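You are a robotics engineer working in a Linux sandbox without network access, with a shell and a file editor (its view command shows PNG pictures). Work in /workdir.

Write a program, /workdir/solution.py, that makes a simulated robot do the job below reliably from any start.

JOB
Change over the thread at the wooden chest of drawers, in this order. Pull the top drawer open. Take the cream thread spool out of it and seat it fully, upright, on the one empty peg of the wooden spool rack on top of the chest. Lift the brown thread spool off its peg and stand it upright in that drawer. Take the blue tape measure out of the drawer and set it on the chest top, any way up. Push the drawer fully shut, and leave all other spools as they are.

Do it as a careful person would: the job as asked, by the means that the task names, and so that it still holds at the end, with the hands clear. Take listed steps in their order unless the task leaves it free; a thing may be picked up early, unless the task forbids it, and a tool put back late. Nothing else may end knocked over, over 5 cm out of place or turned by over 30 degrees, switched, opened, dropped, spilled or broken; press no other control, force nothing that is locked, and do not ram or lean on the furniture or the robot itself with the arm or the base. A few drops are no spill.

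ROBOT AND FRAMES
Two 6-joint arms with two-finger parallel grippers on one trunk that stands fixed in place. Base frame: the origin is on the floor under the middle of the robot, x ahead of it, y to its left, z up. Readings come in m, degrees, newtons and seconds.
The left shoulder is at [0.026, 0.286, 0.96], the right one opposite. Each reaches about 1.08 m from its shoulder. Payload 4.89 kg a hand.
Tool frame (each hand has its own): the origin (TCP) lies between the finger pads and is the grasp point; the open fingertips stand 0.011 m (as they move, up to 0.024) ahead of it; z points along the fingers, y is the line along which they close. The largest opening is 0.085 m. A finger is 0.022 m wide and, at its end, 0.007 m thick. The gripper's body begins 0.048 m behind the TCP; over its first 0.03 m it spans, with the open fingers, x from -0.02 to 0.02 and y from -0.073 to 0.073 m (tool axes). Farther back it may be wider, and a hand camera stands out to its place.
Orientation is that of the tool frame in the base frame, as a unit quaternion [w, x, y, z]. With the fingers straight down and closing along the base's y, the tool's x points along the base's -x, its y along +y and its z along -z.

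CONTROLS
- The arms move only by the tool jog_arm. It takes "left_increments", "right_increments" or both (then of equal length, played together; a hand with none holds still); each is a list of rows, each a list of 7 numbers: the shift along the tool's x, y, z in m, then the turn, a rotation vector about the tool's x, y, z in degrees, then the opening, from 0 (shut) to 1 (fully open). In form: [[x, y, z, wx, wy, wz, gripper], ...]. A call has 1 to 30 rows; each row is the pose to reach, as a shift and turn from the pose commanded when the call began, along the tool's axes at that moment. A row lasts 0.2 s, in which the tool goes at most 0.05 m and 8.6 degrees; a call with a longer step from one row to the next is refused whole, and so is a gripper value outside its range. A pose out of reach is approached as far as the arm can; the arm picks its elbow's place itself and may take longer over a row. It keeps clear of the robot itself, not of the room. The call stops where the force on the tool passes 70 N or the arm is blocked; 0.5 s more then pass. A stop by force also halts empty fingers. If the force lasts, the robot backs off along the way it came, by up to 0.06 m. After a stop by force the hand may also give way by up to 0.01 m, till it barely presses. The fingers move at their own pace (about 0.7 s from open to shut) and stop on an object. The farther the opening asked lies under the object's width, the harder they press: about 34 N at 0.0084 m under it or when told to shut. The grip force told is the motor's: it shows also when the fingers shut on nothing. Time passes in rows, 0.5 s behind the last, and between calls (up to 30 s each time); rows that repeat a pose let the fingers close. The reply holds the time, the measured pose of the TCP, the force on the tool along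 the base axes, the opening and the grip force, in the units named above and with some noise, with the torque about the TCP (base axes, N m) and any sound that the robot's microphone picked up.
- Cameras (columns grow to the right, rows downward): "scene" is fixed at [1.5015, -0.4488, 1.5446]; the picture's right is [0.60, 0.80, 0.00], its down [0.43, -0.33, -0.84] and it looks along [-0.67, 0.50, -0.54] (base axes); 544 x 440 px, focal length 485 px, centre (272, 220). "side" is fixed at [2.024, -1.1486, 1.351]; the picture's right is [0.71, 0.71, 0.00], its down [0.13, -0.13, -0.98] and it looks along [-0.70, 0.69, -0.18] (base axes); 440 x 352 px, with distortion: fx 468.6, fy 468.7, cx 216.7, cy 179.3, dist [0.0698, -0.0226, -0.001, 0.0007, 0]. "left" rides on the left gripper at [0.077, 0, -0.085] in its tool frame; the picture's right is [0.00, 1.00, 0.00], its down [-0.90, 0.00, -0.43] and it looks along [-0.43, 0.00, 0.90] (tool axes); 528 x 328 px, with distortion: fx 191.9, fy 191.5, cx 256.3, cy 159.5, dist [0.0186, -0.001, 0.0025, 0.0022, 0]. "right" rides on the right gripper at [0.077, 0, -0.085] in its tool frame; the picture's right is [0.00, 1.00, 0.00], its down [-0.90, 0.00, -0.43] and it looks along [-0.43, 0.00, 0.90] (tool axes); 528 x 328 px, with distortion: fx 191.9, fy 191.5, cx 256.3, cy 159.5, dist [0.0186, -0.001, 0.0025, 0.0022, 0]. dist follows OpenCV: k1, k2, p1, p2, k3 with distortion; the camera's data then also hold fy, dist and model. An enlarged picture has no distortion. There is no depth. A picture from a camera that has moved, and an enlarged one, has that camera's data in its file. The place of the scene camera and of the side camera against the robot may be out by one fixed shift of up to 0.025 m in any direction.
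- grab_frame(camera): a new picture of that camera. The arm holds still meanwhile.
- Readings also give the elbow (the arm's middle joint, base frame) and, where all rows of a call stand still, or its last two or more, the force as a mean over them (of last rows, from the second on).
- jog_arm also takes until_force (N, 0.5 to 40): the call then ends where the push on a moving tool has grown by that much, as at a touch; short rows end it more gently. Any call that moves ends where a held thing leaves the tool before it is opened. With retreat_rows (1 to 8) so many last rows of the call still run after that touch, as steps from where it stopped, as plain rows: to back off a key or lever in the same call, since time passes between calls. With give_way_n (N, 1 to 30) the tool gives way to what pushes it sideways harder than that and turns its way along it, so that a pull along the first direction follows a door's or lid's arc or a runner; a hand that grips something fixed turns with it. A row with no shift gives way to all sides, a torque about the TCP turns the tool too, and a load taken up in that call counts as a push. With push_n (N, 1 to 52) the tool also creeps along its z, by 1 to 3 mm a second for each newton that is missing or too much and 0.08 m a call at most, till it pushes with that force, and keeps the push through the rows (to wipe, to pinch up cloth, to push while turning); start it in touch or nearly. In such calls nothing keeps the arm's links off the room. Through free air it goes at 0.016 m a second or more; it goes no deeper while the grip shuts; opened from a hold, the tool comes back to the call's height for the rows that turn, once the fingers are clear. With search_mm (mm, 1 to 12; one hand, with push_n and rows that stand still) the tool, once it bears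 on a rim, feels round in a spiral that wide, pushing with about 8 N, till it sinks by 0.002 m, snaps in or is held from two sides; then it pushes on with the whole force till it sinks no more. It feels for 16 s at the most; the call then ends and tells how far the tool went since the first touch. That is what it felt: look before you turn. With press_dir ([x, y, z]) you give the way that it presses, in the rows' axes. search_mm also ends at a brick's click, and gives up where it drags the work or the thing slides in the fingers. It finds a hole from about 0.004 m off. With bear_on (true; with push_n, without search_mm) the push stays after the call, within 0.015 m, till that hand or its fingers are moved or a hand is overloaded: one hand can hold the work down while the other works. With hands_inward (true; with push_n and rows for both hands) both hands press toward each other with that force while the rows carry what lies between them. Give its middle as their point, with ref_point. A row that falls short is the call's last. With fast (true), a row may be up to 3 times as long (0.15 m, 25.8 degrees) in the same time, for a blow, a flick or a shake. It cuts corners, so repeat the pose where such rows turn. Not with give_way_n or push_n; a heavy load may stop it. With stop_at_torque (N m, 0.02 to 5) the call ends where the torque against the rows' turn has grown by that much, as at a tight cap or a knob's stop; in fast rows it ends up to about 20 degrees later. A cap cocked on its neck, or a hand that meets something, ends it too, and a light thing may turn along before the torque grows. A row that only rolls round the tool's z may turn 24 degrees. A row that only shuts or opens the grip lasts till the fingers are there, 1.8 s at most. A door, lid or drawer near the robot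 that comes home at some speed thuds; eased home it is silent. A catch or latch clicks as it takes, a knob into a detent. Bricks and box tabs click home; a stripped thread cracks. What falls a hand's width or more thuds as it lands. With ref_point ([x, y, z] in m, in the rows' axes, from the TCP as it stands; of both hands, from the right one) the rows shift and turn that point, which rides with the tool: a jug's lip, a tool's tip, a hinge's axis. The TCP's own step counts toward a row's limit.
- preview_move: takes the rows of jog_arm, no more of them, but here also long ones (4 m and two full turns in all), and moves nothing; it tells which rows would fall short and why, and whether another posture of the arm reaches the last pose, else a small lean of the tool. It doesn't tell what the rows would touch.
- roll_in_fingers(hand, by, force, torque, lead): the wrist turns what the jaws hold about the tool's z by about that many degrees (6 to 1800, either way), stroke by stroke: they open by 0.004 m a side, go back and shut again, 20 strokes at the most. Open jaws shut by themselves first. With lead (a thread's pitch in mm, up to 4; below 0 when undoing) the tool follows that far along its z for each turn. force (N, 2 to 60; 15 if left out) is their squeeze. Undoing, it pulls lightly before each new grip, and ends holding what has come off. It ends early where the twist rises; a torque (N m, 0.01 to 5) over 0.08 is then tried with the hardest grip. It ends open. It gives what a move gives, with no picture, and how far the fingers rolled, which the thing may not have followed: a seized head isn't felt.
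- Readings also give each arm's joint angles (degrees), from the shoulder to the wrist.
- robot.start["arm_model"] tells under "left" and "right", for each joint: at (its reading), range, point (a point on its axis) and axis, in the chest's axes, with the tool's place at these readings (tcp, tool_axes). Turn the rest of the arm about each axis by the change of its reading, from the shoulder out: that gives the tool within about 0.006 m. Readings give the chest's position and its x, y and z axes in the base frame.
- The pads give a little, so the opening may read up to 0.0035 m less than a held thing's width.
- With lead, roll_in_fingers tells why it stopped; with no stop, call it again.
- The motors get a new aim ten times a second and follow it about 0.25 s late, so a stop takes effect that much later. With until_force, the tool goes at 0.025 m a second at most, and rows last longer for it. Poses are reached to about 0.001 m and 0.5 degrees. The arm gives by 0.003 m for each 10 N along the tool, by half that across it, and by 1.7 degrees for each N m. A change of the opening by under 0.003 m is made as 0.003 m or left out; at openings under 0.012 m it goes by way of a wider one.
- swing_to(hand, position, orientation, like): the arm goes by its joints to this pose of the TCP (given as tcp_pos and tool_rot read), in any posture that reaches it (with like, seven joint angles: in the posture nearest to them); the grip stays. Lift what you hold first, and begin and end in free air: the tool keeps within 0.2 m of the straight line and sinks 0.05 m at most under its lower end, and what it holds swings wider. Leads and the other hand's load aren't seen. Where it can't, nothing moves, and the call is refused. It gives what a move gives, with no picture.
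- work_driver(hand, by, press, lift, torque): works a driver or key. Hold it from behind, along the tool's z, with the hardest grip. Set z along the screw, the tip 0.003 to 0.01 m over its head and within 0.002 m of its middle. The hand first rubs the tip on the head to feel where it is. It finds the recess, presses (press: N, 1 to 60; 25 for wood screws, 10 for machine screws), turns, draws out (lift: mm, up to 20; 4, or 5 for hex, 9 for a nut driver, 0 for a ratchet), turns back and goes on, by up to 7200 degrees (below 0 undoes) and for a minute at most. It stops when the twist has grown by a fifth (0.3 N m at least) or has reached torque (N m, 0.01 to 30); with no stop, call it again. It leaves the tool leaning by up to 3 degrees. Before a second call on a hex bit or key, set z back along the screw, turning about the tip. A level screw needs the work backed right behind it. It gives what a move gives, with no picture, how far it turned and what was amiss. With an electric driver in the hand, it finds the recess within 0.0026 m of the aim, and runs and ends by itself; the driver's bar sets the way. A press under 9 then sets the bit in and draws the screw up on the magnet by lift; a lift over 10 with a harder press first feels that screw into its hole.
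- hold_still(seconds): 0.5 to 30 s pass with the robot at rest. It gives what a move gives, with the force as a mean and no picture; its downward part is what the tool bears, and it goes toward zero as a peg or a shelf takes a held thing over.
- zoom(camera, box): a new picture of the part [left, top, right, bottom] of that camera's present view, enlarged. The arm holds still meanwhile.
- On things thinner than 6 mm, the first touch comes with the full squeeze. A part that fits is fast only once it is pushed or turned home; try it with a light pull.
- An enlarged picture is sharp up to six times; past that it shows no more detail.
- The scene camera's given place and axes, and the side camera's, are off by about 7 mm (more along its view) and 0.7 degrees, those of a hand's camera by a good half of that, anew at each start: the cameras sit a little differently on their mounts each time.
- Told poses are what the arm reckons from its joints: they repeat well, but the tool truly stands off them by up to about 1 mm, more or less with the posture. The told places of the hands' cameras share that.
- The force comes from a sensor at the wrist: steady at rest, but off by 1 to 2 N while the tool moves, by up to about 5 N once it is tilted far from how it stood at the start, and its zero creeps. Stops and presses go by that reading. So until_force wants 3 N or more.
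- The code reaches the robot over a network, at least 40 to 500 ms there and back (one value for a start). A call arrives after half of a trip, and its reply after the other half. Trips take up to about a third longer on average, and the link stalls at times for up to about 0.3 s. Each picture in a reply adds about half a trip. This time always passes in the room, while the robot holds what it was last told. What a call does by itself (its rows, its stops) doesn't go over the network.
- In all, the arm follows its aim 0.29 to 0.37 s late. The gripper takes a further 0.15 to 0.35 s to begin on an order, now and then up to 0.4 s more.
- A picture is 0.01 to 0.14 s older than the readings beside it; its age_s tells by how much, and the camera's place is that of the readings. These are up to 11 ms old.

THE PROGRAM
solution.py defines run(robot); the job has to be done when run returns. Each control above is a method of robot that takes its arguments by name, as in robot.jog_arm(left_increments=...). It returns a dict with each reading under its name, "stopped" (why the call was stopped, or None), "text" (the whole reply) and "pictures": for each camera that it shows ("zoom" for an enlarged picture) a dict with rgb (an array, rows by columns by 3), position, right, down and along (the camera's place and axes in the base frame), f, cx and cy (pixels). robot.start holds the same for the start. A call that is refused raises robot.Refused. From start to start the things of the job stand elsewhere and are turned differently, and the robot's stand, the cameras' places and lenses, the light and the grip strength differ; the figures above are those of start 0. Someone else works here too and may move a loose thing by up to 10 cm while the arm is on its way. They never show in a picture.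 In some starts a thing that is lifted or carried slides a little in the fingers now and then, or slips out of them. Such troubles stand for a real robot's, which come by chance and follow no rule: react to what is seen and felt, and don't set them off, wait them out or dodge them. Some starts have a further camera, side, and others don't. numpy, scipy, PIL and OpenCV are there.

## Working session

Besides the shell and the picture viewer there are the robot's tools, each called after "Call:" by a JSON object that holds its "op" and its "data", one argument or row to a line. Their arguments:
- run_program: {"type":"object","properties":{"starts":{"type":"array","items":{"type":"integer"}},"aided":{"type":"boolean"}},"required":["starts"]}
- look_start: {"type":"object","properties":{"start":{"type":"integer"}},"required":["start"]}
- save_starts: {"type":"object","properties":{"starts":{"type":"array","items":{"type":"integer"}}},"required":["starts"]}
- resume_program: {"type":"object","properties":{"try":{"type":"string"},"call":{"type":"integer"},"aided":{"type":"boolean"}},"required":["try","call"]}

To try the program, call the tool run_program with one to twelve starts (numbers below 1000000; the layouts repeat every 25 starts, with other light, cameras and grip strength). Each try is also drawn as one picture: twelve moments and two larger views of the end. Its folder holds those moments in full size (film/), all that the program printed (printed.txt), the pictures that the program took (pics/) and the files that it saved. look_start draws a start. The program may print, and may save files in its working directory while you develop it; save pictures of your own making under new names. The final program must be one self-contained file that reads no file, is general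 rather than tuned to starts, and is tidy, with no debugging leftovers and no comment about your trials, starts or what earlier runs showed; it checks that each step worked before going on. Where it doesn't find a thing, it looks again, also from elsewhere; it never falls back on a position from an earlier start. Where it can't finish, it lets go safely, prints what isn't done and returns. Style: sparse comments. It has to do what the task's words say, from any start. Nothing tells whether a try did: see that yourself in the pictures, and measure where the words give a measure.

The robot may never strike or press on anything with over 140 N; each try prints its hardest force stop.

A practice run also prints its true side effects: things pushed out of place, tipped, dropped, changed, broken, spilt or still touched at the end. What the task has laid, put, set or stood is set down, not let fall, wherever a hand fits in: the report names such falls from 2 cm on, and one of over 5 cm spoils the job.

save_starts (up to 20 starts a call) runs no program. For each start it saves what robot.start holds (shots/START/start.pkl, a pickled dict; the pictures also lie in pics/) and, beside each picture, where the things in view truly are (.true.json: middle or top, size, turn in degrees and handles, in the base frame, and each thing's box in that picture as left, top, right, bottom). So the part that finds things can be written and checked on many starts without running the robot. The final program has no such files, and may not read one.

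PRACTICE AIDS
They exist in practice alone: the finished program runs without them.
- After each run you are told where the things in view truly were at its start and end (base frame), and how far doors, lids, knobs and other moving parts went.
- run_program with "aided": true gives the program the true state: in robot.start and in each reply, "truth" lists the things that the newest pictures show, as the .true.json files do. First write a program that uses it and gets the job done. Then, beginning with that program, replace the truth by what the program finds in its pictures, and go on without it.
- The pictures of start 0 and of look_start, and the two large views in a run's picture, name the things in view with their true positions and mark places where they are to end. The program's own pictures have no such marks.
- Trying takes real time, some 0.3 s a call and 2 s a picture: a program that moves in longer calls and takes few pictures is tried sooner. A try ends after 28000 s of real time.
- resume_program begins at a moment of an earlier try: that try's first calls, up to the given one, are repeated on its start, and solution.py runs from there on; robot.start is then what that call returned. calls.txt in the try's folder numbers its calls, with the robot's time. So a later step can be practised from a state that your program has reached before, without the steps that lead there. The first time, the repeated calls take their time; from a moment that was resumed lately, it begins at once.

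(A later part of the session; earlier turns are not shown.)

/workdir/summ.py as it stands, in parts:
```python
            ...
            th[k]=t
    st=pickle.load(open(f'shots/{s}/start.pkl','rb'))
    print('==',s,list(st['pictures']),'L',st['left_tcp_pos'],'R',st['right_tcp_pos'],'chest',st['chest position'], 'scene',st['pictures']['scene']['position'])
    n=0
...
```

```bash
cd /workdir; mkdir -p v; cat > mont.py <<'E'
import pickle,numpy as np,cv2,sys
def mont(ims,cols,scale=1.0,labels=None):
    ims=[cv2.resize(i,None,fx=scale,fy=scale,interpolation=cv2.INTER_AREA if scale<1 else cv2.INTER_CUBIC) for i in ims]
    h=max(i.shape[0] for i in ims);w=max(i.shape[1] for i in ims)
    rows=(len(ims)+cols-1)//cols
    o=np.zeros((rows*h,cols*w,3),np.uint8)
    for k,i in enumerate(ims):
        r,c=divmod(k,cols)
        o[r*h:r*h+i.shape[0],c*w:c*w+i.shape[1]]=i
        if labels: cv2.putText(o,str(labels[k]),(c*w+4,r*h+18),0,0.6,(255,255,0),2)
    return o
def save(n,o): cv2.imwrite(n,o[...,::-1])
if __name__=='__main__':
    S=[pickle.load(open(f'shots/{s}/start.pkl','rb')) for s in range(25)]
    for c in ['scene','left','right']:
        save(f'v/m_{c}.png',mont([s['pictures'][c]['rgb'] for s in S],5,0.72,list(range(25))))
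E
python3 mont.py
```

```text
(no output)
```

View /workdir/v/m_scene.png

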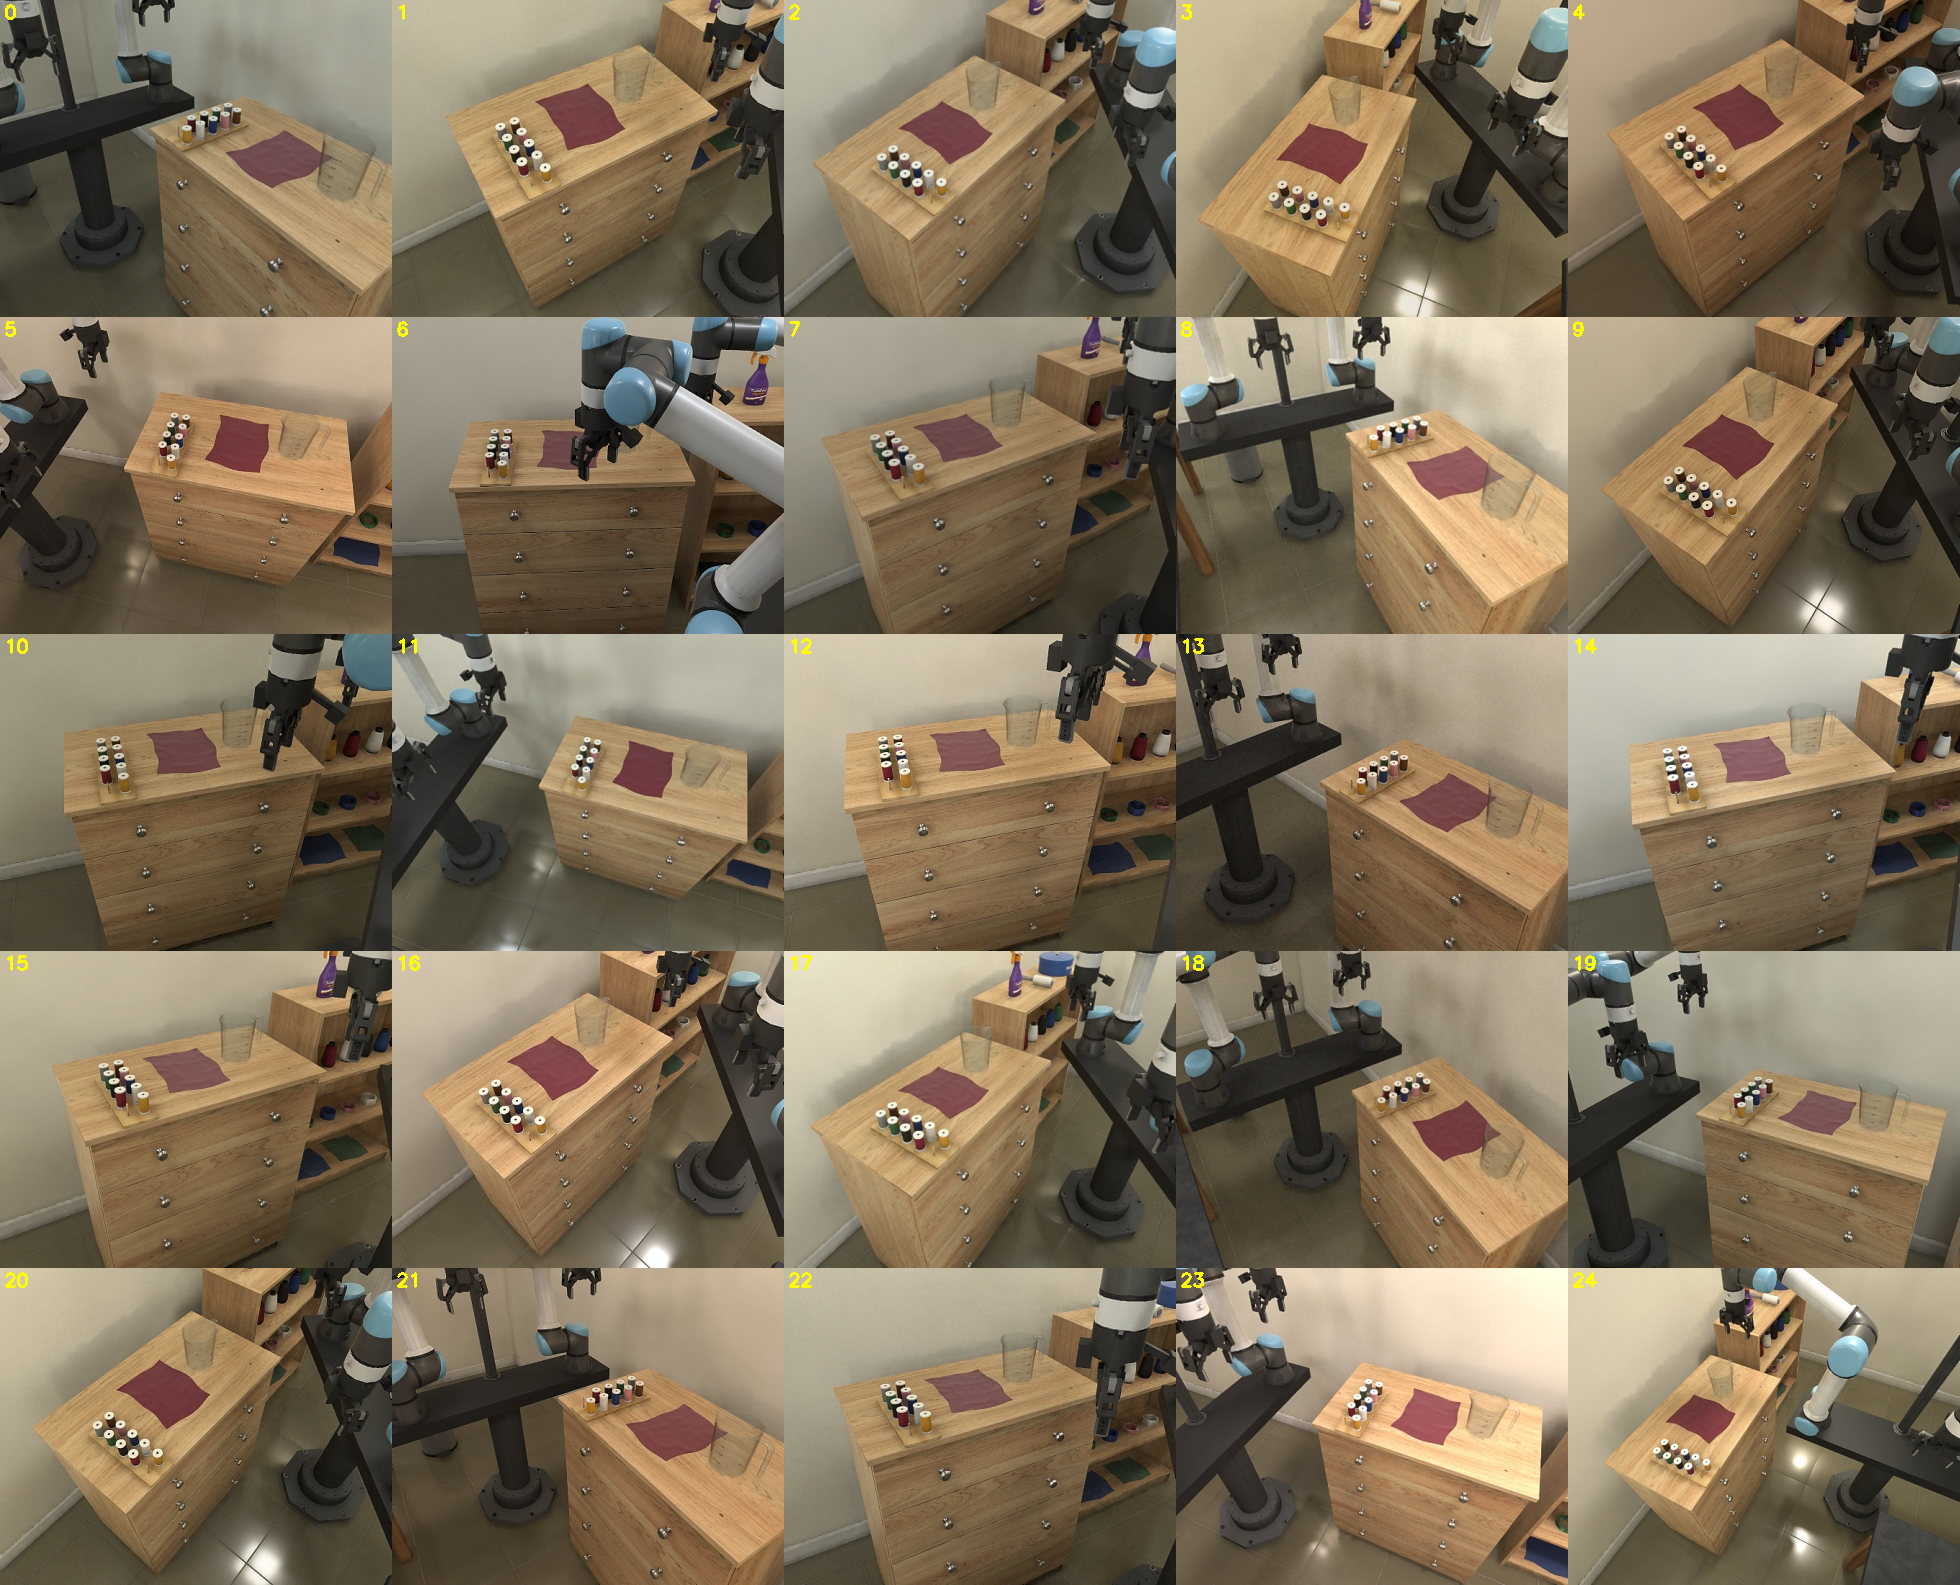

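View /workdir/v/m_left.png

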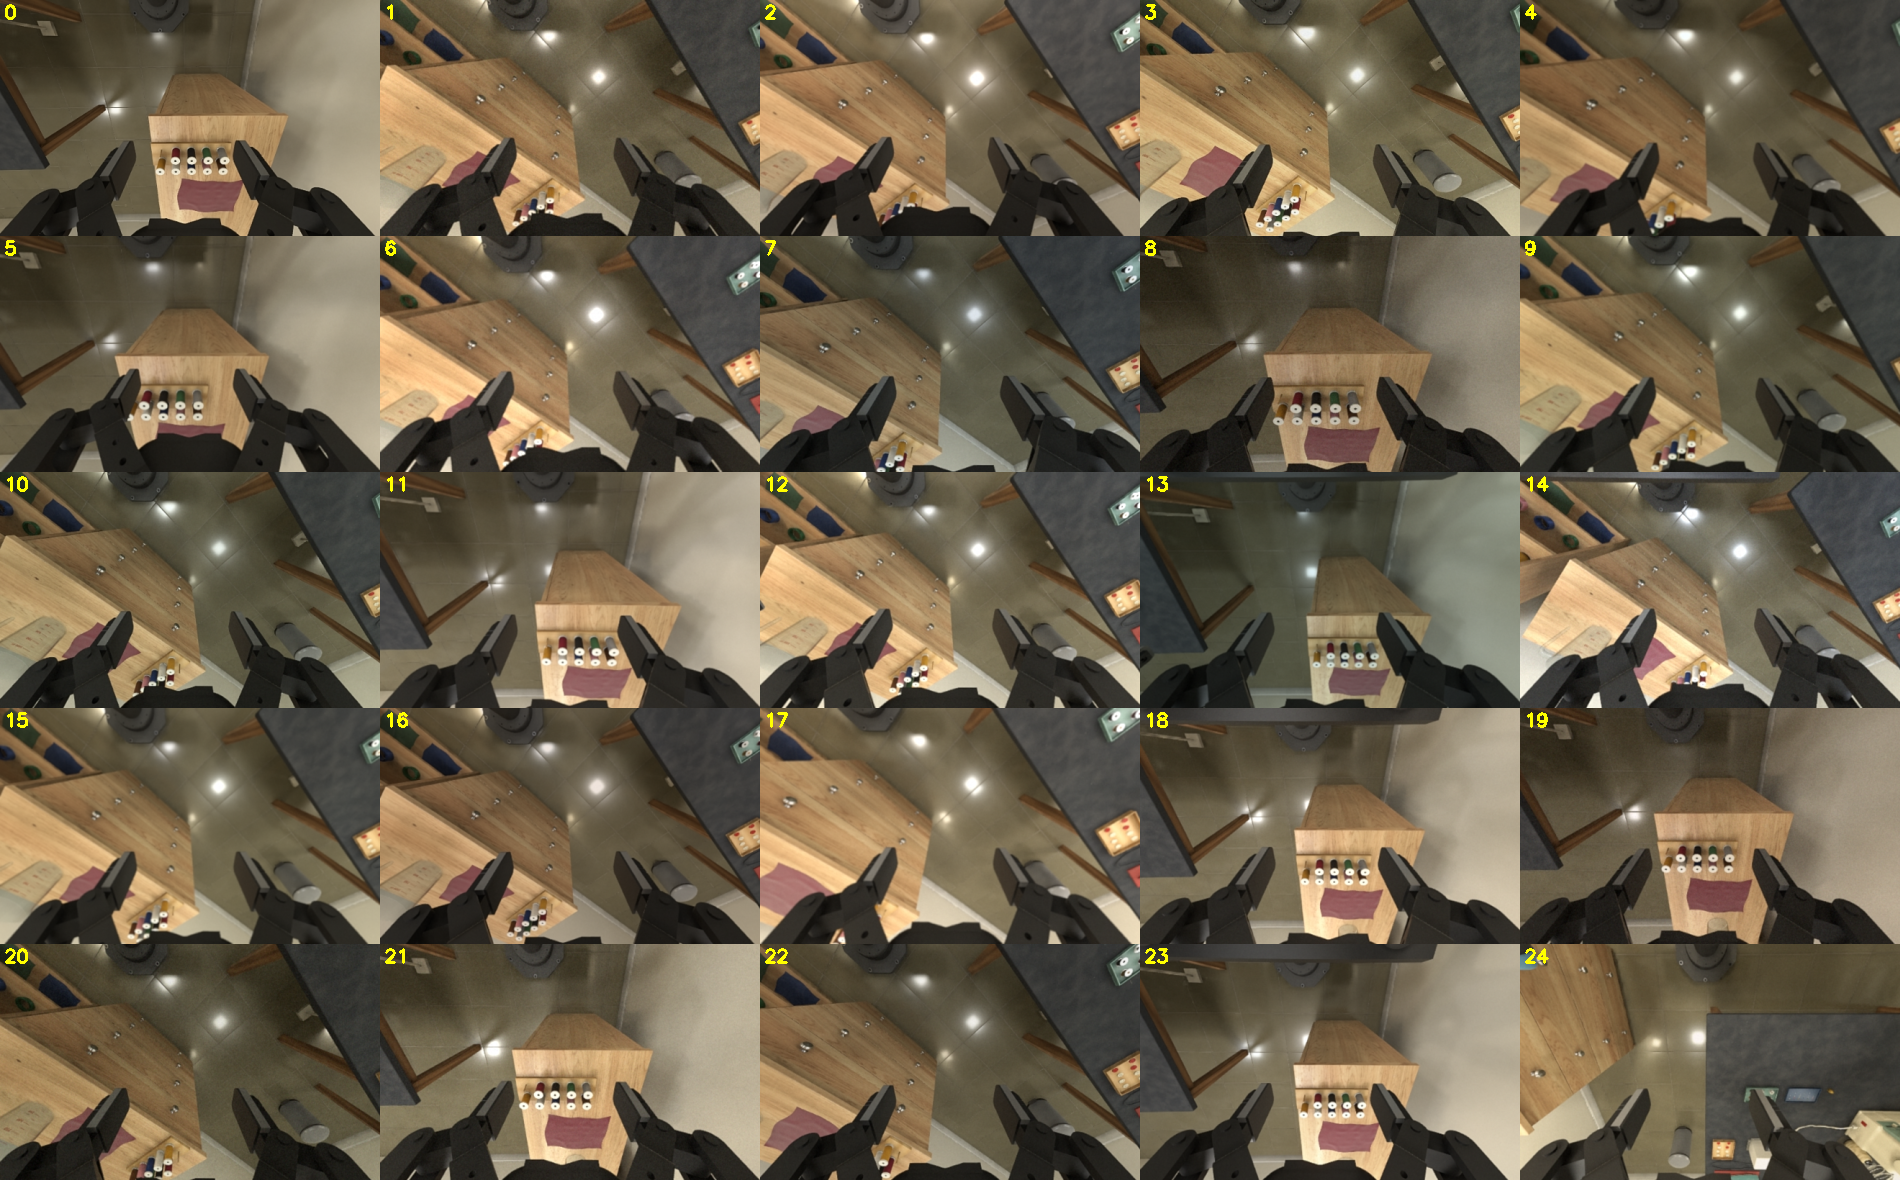

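```bash
cd /workdir; python3 -c "
from mont import *
S=[pickle.load(open(f'shots/{s}/start.pkl','rb')) for s in range(25)]
save('v/m_side.png',mont([s['pictures']['side']['rgb'] for s in S],5,0.85,list(range(25))))
save('v/m_right.png',mont([s['pictures']['right']['rgb'] for s in S],5,0.72,list(range(25))))
for i,s in enumerate(S):
    p=s['pictures']
    print(i,[ (c,p[c]['rgb'].shape[:2],p[c]['f'],p[c]['cx'],p[c]['cy']) for c in ['scene','left','right']], p['left'].get('dist'),p['scene'].get('dist'))
    print('    ',s['left_joint angles'],s['right_joint angles'],s['left_tool_rot'],s['right_tool_rot'])
"
```

```text
0 [('scene', (440, 544), 484.8, 272.0, 220.0), ('left', (328, 528), 191.9, 256.3, 159.5), ('right', (328, 528), 191.9, 256.3, 159.5)] [ 0.0186 -0.001   0.0025  0.0022  0.    ] None
     [14.2, -6.8, 0.0, 78.0, 71.3, 90.0, 14.1] [7.2, -2.1, 0.0, 84.2, 82.0, 90.0, 7.2] [0.0, 0.001, 1.0, 0.0] [0.0, 0.0, 1.0, 0.0]
1 [('scene', (440, 544), 491.0, 272.0, 220.0), ('left', (328, 528), 191.9, 256.3, 159.5), ('right', (328, 528), 191.9, 256.3, 159.5)] [ 0.0186 -0.001   0.0025  0.0022  0.    ] None
     [-10.1, -14.9, 0.0, 85.3, 70.3, 90.0, -10.0] [29.1, 7.6, 0.0, 77.6, 85.2, 90.0, 29.1] [0.0, 0.0, 1.0, 0.0] [0.0, 0.0, 1.0, 0.0]
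2 [('scene', (440, 544), 604.4, 272.0, 220.0), ('left', (328, 528), 191.9, 256.3, 159.5), ('right', (328, 528), 191.9, 256.3, 159.5)] [ 0.0186 -0.001   0.0025  0.0022  0.    ] None
     [-21.5, -18.0, 0.0, 89.1, 71.1, 90.0, -21.5] [35.3, 1.2, 0.0, 79.9, 81.1, 90.0, 35.3] [0.001, 0.0, 1.0, 0.0] [0.0, 0.0, 1.0, 0.0]
3 [('scene', (440, 544), 429.1, 272.0, 220.0), ('left', (328, 528), 191.9, 256.3, 159.5), ('right', (328, 528), 191.9, 256.3, 159.5)] [ 0.0186 -0.001   0.0025  0.0022  0.    ] None
     [-15.7, -10.4, 0.0, 84.6, 74.2, 90.0, -15.7] [35.4, 1.6, 0.0, 77.8, 79.5, 90.0, 35.6] [0.0, 0.0, 1.0, 0.0] [0.0, 0.001, 1.0, 0.0]
4 [('scene', (440, 544), 604.4, 272.0, 220.0), ('left', (328, 528), 191.9, 256.3, 159.5), ('right', (328, 528), 191.9, 256.3, 159.5)] [ 0.0186 -0.001   0.0025  0.0022  0.    ] None
     [-19.6, -16.8, 0.0, 95.9, 79.2, 90.0, -19.6] [28.8, 7.2, 0.0, 78.1, 85.3, 89.9, 28.8] [0.0, 0.0, 1.0, 0.0] [0.0, 0.0, 1.0, 0.001]
5 [('scene', (440, 544), 408.1, 272.0, 220.0), ('left', (328, 528), 191.9, 256.3, 159.5), ('right', (328, 528), 191.9, 256.3, 159.5)] [ 0.0186 -0.001   0.0025  0.0022  0.    ] None
     [1.3, -7.3, 0.0, 86.3, 79.0, 90.0, 1.4] [8.7, -0.4, 0.0, 81.3, 80.9, 90.0, 8.8] [0.0, -0.001, 1.0, 0.0] [0.0, 0.001, 1.0, 0.0]
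6 [('scene', (440, 544), 604.4, 272.0, 220.0), ('left', (328, 528), 191.9, 256.3, 159.5), ('right', (328, 528), 191.9, 256.3, 159.5)] [ 0.0186 -0.001   0.0025  0.0022  0.    ] None
     [-19.9, -21.2, 0.0, 88.0, 66.8, 90.0, -19.9] [38.0, 5.0, 0.0, 73.5, 78.4, 90.0, 38.1] [0.0, 0.0, 1.0, 0.0] [0.0, 0.001, 1.0, -0.001]
7 [('scene', (440, 544), 509.5, 272.0, 220.0), ('left', (328, 528), 191.9, 256.3, 159.5), ('right', (328, 528), 191.9, 256.3, 159.5)] [ 0.0186 -0.001   0.0025  0.0022  0.    ] None
     [-28.6, -21.6, 0.0, 97.0, 75.4, 90.0, -28.5] [39.3, 7.9, 0.0, 65.0, 72.8, 90.0, 39.3] [0.001, -0.001, 1.0, 0.0] [-0.001, 0.0, 1.0, 0.0]
8 [('scene', (440, 544), 445.2, 272.0, 220.0), ('left', (328, 528), 191.9, 256.3, 159.5), ('right', (328, 528), 191.9, 256.3, 159.5)] [ 0.0186 -0.001   0.0025  0.0022  0.    ] None
     [6.5, -2.7, 0.0, 84.3, 81.5, 90.0, 6.5] [21.1, -1.2, 0.0, 81.5, 80.3, 90.0, 21.0] [0.0, 0.0, 1.0, 0.0] [0.0, 0.0, 1.0, 0.0]
9 [('scene', (440, 544), 445.3, 272.0, 220.0), ('left', (328, 528), 191.9, 256.3, 159.5), ('right', (328, 528), 191.9, 256.3, 159.5)] [ 0.0186 -0.001   0.0025  0.0022  0.    ] None
     [-8.3, -14.8, 0.0, 89.3, 74.5, 90.0, -8.4] [36.6, 3.9, 0.0, 71.2, 75.1, 90.0, 36.6] [0.0, 0.0, 1.0, 0.0] [0.0, 0.0, 1.0, 0.0]
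10 [('scene', (440, 544), 507.3, 272.0, 220.0), ('left', (328, 528), 191.9, 256.3, 159.5), ('right', (328, 528), 191.9, 256.3, 159.5)] [ 0.0186 -0.001   0.0025  0.0022  0.    ] None
     [-8.9, -14.3, 0.0, 85.4, 71.1, 90.0, -9.0] [32.5, -2.1, 0.0, 81.6, 79.5, 90.0, 32.5] [0.0, 0.001, 1.0, 0.0] [0.0, 0.0, 1.0, 0.0]
11 [('scene', (440, 544), 391.7, 272.0, 220.0), ('left', (328, 528), 191.9, 256.3, 159.5), ('right', (328, 528), 191.9, 256.3, 159.5)] [ 0.0186 -0.001   0.0025  0.0022  0.    ] None
     [16.4, -5.7, 0.0, 82.1, 76.4, 90.0, 16.4] [11.3, -10.1, 0.0, 82.2, 72.1, 90.0, 11.3] [0.0, 0.0, 1.0, 0.0] [0.0, 0.0, 1.0, 0.0]
12 [('scene', (440, 544), 516.2, 272.0, 220.0), ('left', (328, 528), 191.9, 256.3, 159.5), ('right', (328, 528), 191.9, 256.3, 159.5)] [ 0.0186 -0.001   0.0025  0.0022  0.    ] None
     [-15.9, -17.1, 0.0, 81.0, 63.9, 90.0, -15.9] [32.6, 11.5, 0.0, 73.1, 84.9, 90.4, 32.6] [0.0, 0.0, 1.0, 0.0] [0.004, 0.0, 1.0, -0.002]
13 [('scene', (440, 544), 604.4, 272.0, 220.0), ('left', (328, 528), 191.9, 256.3, 159.5), ('right', (328, 528), 191.9, 256.3, 159.5)] [ 0.0186 -0.001   0.0025  0.0022  0.    ] None
     [24.0, -10.3, 0.0, 79.4, 69.1, 90.0, 24.0] [18.2, -3.8, 0.0, 81.1, 77.3, 90.0, 18.1] [0.0, 0.0, 1.0, 0.0] [0.0, 0.0, 1.0, 0.0]
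14 [('scene', (440, 544), 510.2, 272.0, 220.0), ('left', (328, 528), 191.9, 256.3, 159.5), ('right', (328, 528), 191.9, 256.3, 159.5)] [ 0.0186 -0.001   0.0025  0.0022  0.    ] None
     [-2.6, -20.2, 0.0, 82.6, 62.5, 90.1, -2.8] [37.0, 5.7, 0.0, 65.2, 70.9, 90.1, 37.2] [0.001, 0.001, 1.0, 0.001] [0.001, 0.002, 1.0, 0.0]
15 [('scene', (440, 544), 517.0, 272.0, 220.0), ('left', (328, 528), 191.9, 256.3, 159.5), ('right', (328, 528), 191.9, 256.3, 159.5)] [ 0.0186 -0.001   0.0025  0.0022  0.    ] None
     [-15.9, -19.1, 0.0, 88.2, 69.1, 90.0, -15.9] [31.9, -2.3, 0.0, 78.5, 76.2, 90.0, 31.9] [0.001, 0.0, 1.0, 0.0] [0.0, 0.0, 1.0, 0.0]
16 [('scene', (440, 544), 458.4, 272.0, 220.0), ('left', (328, 528), 191.9, 256.3, 159.5), ('right', (328, 528), 191.9, 256.3, 159.5)] [ 0.0186 -0.001   0.0025  0.0022  0.    ] None
     [-16.6, -18.7, 0.0, 85.3, 66.6, 90.0, -16.6] [26.5, 4.4, 0.0, 81.2, 85.7, 90.0, 26.5] [0.0, 0.0, 1.0, 0.0] [0.001, 0.0, 1.0, 0.001]
17 [('scene', (440, 544), 432.7, 272.0, 220.0), ('left', (328, 528), 191.9, 256.3, 159.5), ('right', (328, 528), 191.9, 256.3, 159.5)] [ 0.0186 -0.001   0.0025  0.0022  0.    ] None
     [-34.3, -9.8, 0.0, 91.0, 81.2, 90.0, -34.3] [36.7, 2.9, 0.0, 78.6, 81.4, 90.0, 36.7] [0.0, 0.0, 1.0, 0.0] [0.0, 0.0, 1.0, 0.0]
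18 [('scene', (440, 544), 536.5, 272.0, 220.0), ('left', (328, 528), 191.9, 256.3, 159.5), ('right', (328, 528), 191.9, 256.3, 159.5)] [ 0.0186 -0.001   0.0025  0.0022  0.    ] None
     [19.3, -14.8, 0.0, 80.4, 65.7, 90.0, 19.3] [25.4, -7.5, 0.0, 74.2, 66.6, 90.0, 25.4] [0.001, 0.0, 1.0, -0.001] [0.0, 0.0, 1.0, 0.0]
19 [('scene', (440, 544), 567.0, 272.0, 220.0), ('left', (328, 528), 191.9, 256.3, 159.5), ('right', (328, 528), 191.9, 256.3, 159.5)] [ 0.0186 -0.001   0.0025  0.0022  0.    ] None
     [8.1, -11.9, 0.0, 79.5, 67.7, 90.0, 8.1] [18.9, -3.8, 0.0, 85.0, 81.2, 90.1, 18.9] [0.0, 0.0, 1.0, 0.0] [0.0, 0.0, 1.0, -0.001]
20 [('scene', (440, 544), 461.4, 272.0, 220.0), ('left', (328, 528), 191.9, 256.3, 159.5), ('right', (328, 528), 191.9, 256.3, 159.5)] [ 0.0186 -0.001   0.0025  0.0022  0.    ] None
     [-10.1, -16.7, 0.0, 93.7, 76.8, 90.1, -10.2] [39.1, 8.6, 0.0, 61.1, 69.6, 90.1, 39.1] [-0.003, 0.001, 1.0, 0.001] [0.0, 0.0, 1.0, 0.0]
21 [('scene', (440, 544), 469.0, 272.0, 220.0), ('left', (328, 528), 191.9, 256.3, 159.5), ('right', (328, 528), 191.9, 256.3, 159.5)] [ 0.0186 -0.001   0.0025  0.0022  0.    ] None
     [7.3, -12.9, 0.0, 81.3, 68.5, 90.0, 7.4] [22.1, -12.2, 0.0, 80.4, 68.2, 89.8, 22.1] [0.001, -0.001, 1.0, 0.0] [-0.001, 0.0, 1.0, 0.001]
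22 [('scene', (440, 544), 515.4, 272.0, 220.0), ('left', (328, 528), 191.9, 256.3, 159.5), ('right', (328, 528), 191.9, 256.3, 159.5)] [ 0.0186 -0.001   0.0025  0.0022  0.    ] None
     [-30.5, -14.4, 0.0, 94.1, 79.7, 90.0, -30.4] [39.6, 9.0, 0.0, 61.3, 70.2, 90.0, 39.5] [0.0, -0.001, 1.0, 0.0] [-0.001, 0.0, 1.0, 0.0]
23 [('scene', (440, 544), 406.5, 272.0, 220.0), ('left', (328, 528), 191.9, 256.3, 159.5), ('right', (328, 528), 191.9, 256.3, 159.5)] [ 0.0186 -0.001   0.0025  0.0022  0.    ] None
     [19.5, -14.1, 0.0, 78.5, 64.3, 90.1, 19.3] [26.8, -6.9, 0.0, 76.6, 69.6, 90.0, 26.8] [0.0, 0.001, 1.0, 0.001] [-0.001, 0.0, 1.0, 0.0]
24 [('scene', (440, 544), 364.7, 272.0, 220.0), ('left', (328, 528), 191.9, 256.3, 159.5), ('right', (328, 528), 191.9, 256.3, 159.5)] [ 0.0186 -0.001   0.0025  0.0022  0.    ] None
     [38.2, 5.4, 0.0, 72.1, 77.5, 89.9, 38.3] [-93.8, -11.4, 0.0, 79.8, 68.4, 90.0, -93.7] [-0.001, -0.001, 1.0, 0.0] [0.0, 0.0, 1.0, 0.0]
```

View /workdir/v/m_side.png

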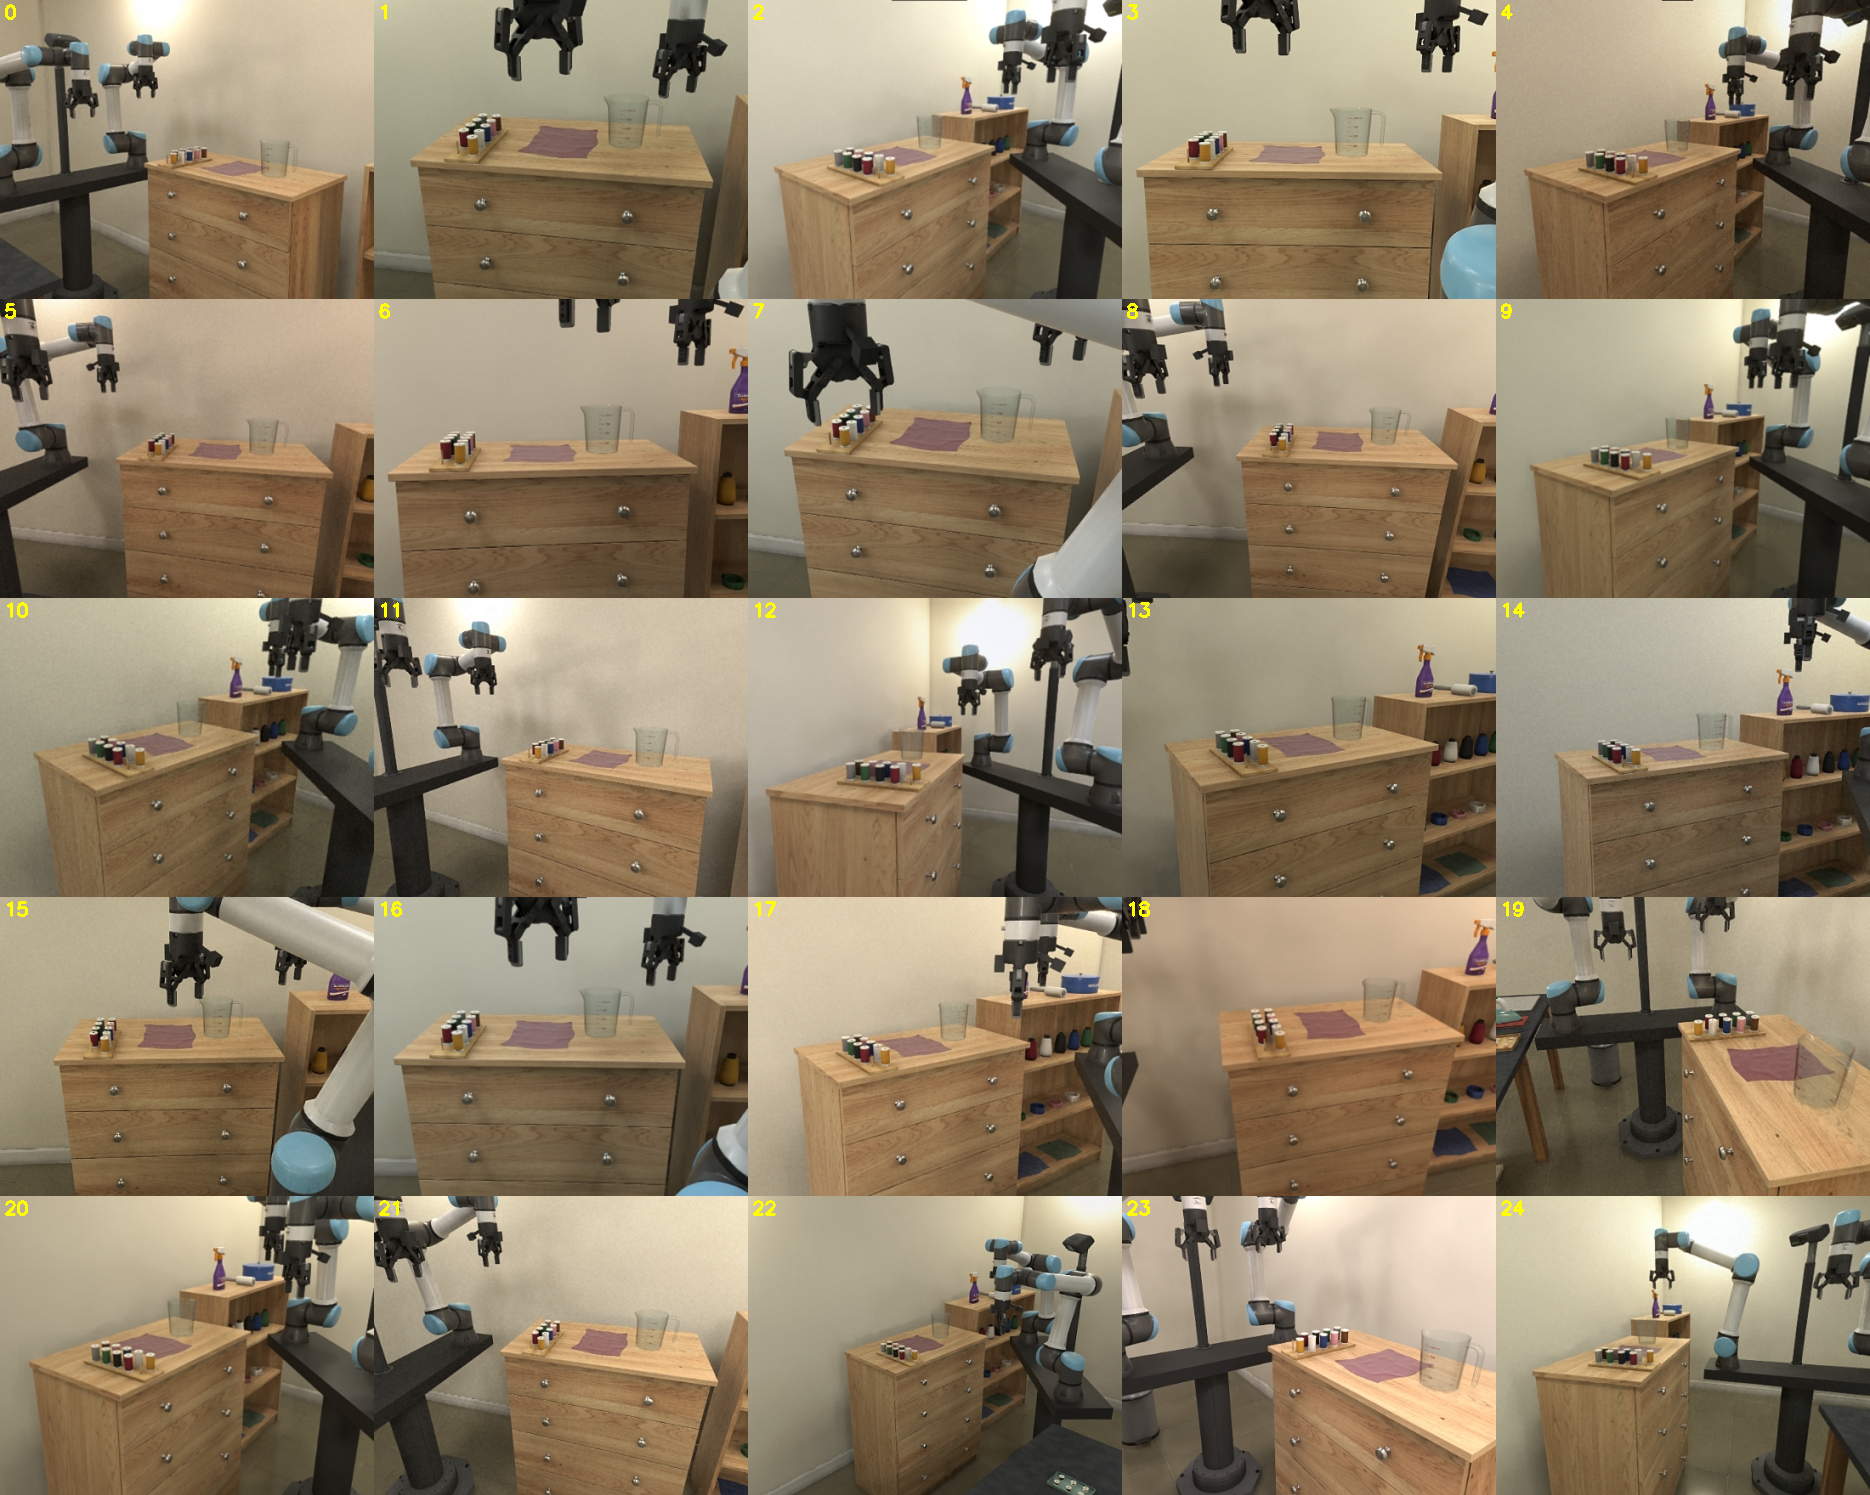

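Call:
{"op": "look_start", "data": {
  "start": 24
}}

```text
clock: 0.0
left_tcp_pos: [0.3877, -0.0089, 1.2253]
left_tool_rot: [-0.001, -0.001, 1.0, 0.0]
left_contact_force: [0.0, 0.0, 0.0]
left_ft_torque: [0.0, 0.0, 0.0]
left_finger_gap: 0.0853
left_finger_force: 0.1
left_joint angles: [38.2, 5.4, 0.0, 72.1, 77.5, 89.9, 38.3]
left_elbow: [0.0868, 0.3899, 1.383]
right_tcp_pos: [0.169, -0.8085, 1.2789]
right_tool_rot: [0.0, 0.0, 1.0, 0.0]
right_contact_force: [0.0, 0.0, 0.0]
right_ft_torque: [0.0, 0.0, 0.0]
right_finger_gap: 0.0853
right_finger_force: 0.1
right_joint angles: [-93.8, -11.4, 0.0, 79.8, 68.4, 90.0, -93.7]
right_elbow: [0.0731, -0.337, 1.3769]
chest position: [0.0001, -0.0, 0.9598]
chest axes: [[1.0, 0.0004, 0.0], [-0.0004, 1.0, 0.0], [0.0, 0.0, 1.0]]
pictures: runs/003_start24/pics/000_scene.png, runs/003_start24/pics/000_right.png, runs/003_start24/pics/000_left.png, runs/003_start24/pics/000_side.png
```

View /workdir/runs/003_start24/pics/000_scene.png

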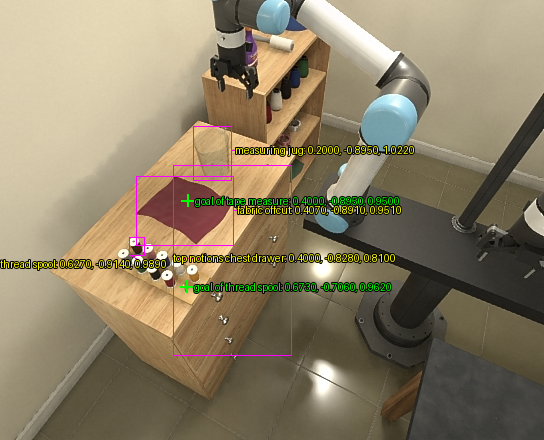

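```bash
cd /workdir; python3 -c "
from mont import *
S=[pickle.load(open(f'shots/{s}/start.pkl','rb')) for s in range(25)]
a=S[3]['pictures']['scene']['rgb'][220:350,110:270]
b=S[17]['pictures']['scene']['rgb'][180:310,100:260]
c=S[1]['pictures']['side']['rgb'][100:230,30:190]
d=S[8]['pictures']['left']['rgb'][170:300,160:320]
save('v/a.png',mont([a,b,c,d],2,4.5))
"
python3 - <<'E'
import json,glob,numpy as np
for s in [1,24,13]:
  for f in sorted(glob.glob(f'/workdir/shots/{s}/pics/*.true.json')):
    print(f,[ (t['name'],t.get('centre')) for t in json.load(open(f))['things'] if 'spool' in t['name']])
E
```

```text
/workdir/shots/1/pics/000_left.true.json [('thread spool', [1.019, 0.151, 0.989])]
/workdir/shots/1/pics/000_right.true.json [('thread spool', [1.019, 0.151, 0.989])]
/workdir/shots/1/pics/000_scene.true.json [('thread spool', [1.019, 0.151, 0.989])]
/workdir/shots/1/pics/000_side.true.json [('thread spool', [1.019, 0.151, 0.989])]
/workdir/shots/24/pics/000_left.true.json [('thread spool', [0.627, -0.914, 0.989])]
/workdir/shots/24/pics/000_right.true.json [('thread spool', [0.627, -0.914, 0.989])]
/workdir/shots/24/pics/000_scene.true.json [('thread spool', [0.627, -0.914, 0.989])]
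/workdir/shots/24/pics/000_side.true.json [('thread spool', [0.627, -0.914, 0.989])]
/workdir/shots/13/pics/000_left.true.json [('thread spool', [0.773, 0.314, 0.989])]
/workdir/shots/13/pics/000_right.true.json [('thread spool', [0.773, 0.314, 0.989])]
/workdir/shots/13/pics/000_scene.true.json [('thread spool', [0.773, 0.314, 0.989])]
/workdir/shots/13/pics/000_side.true.json [('thread spool', [0.773, 0.314, 0.989])]
```

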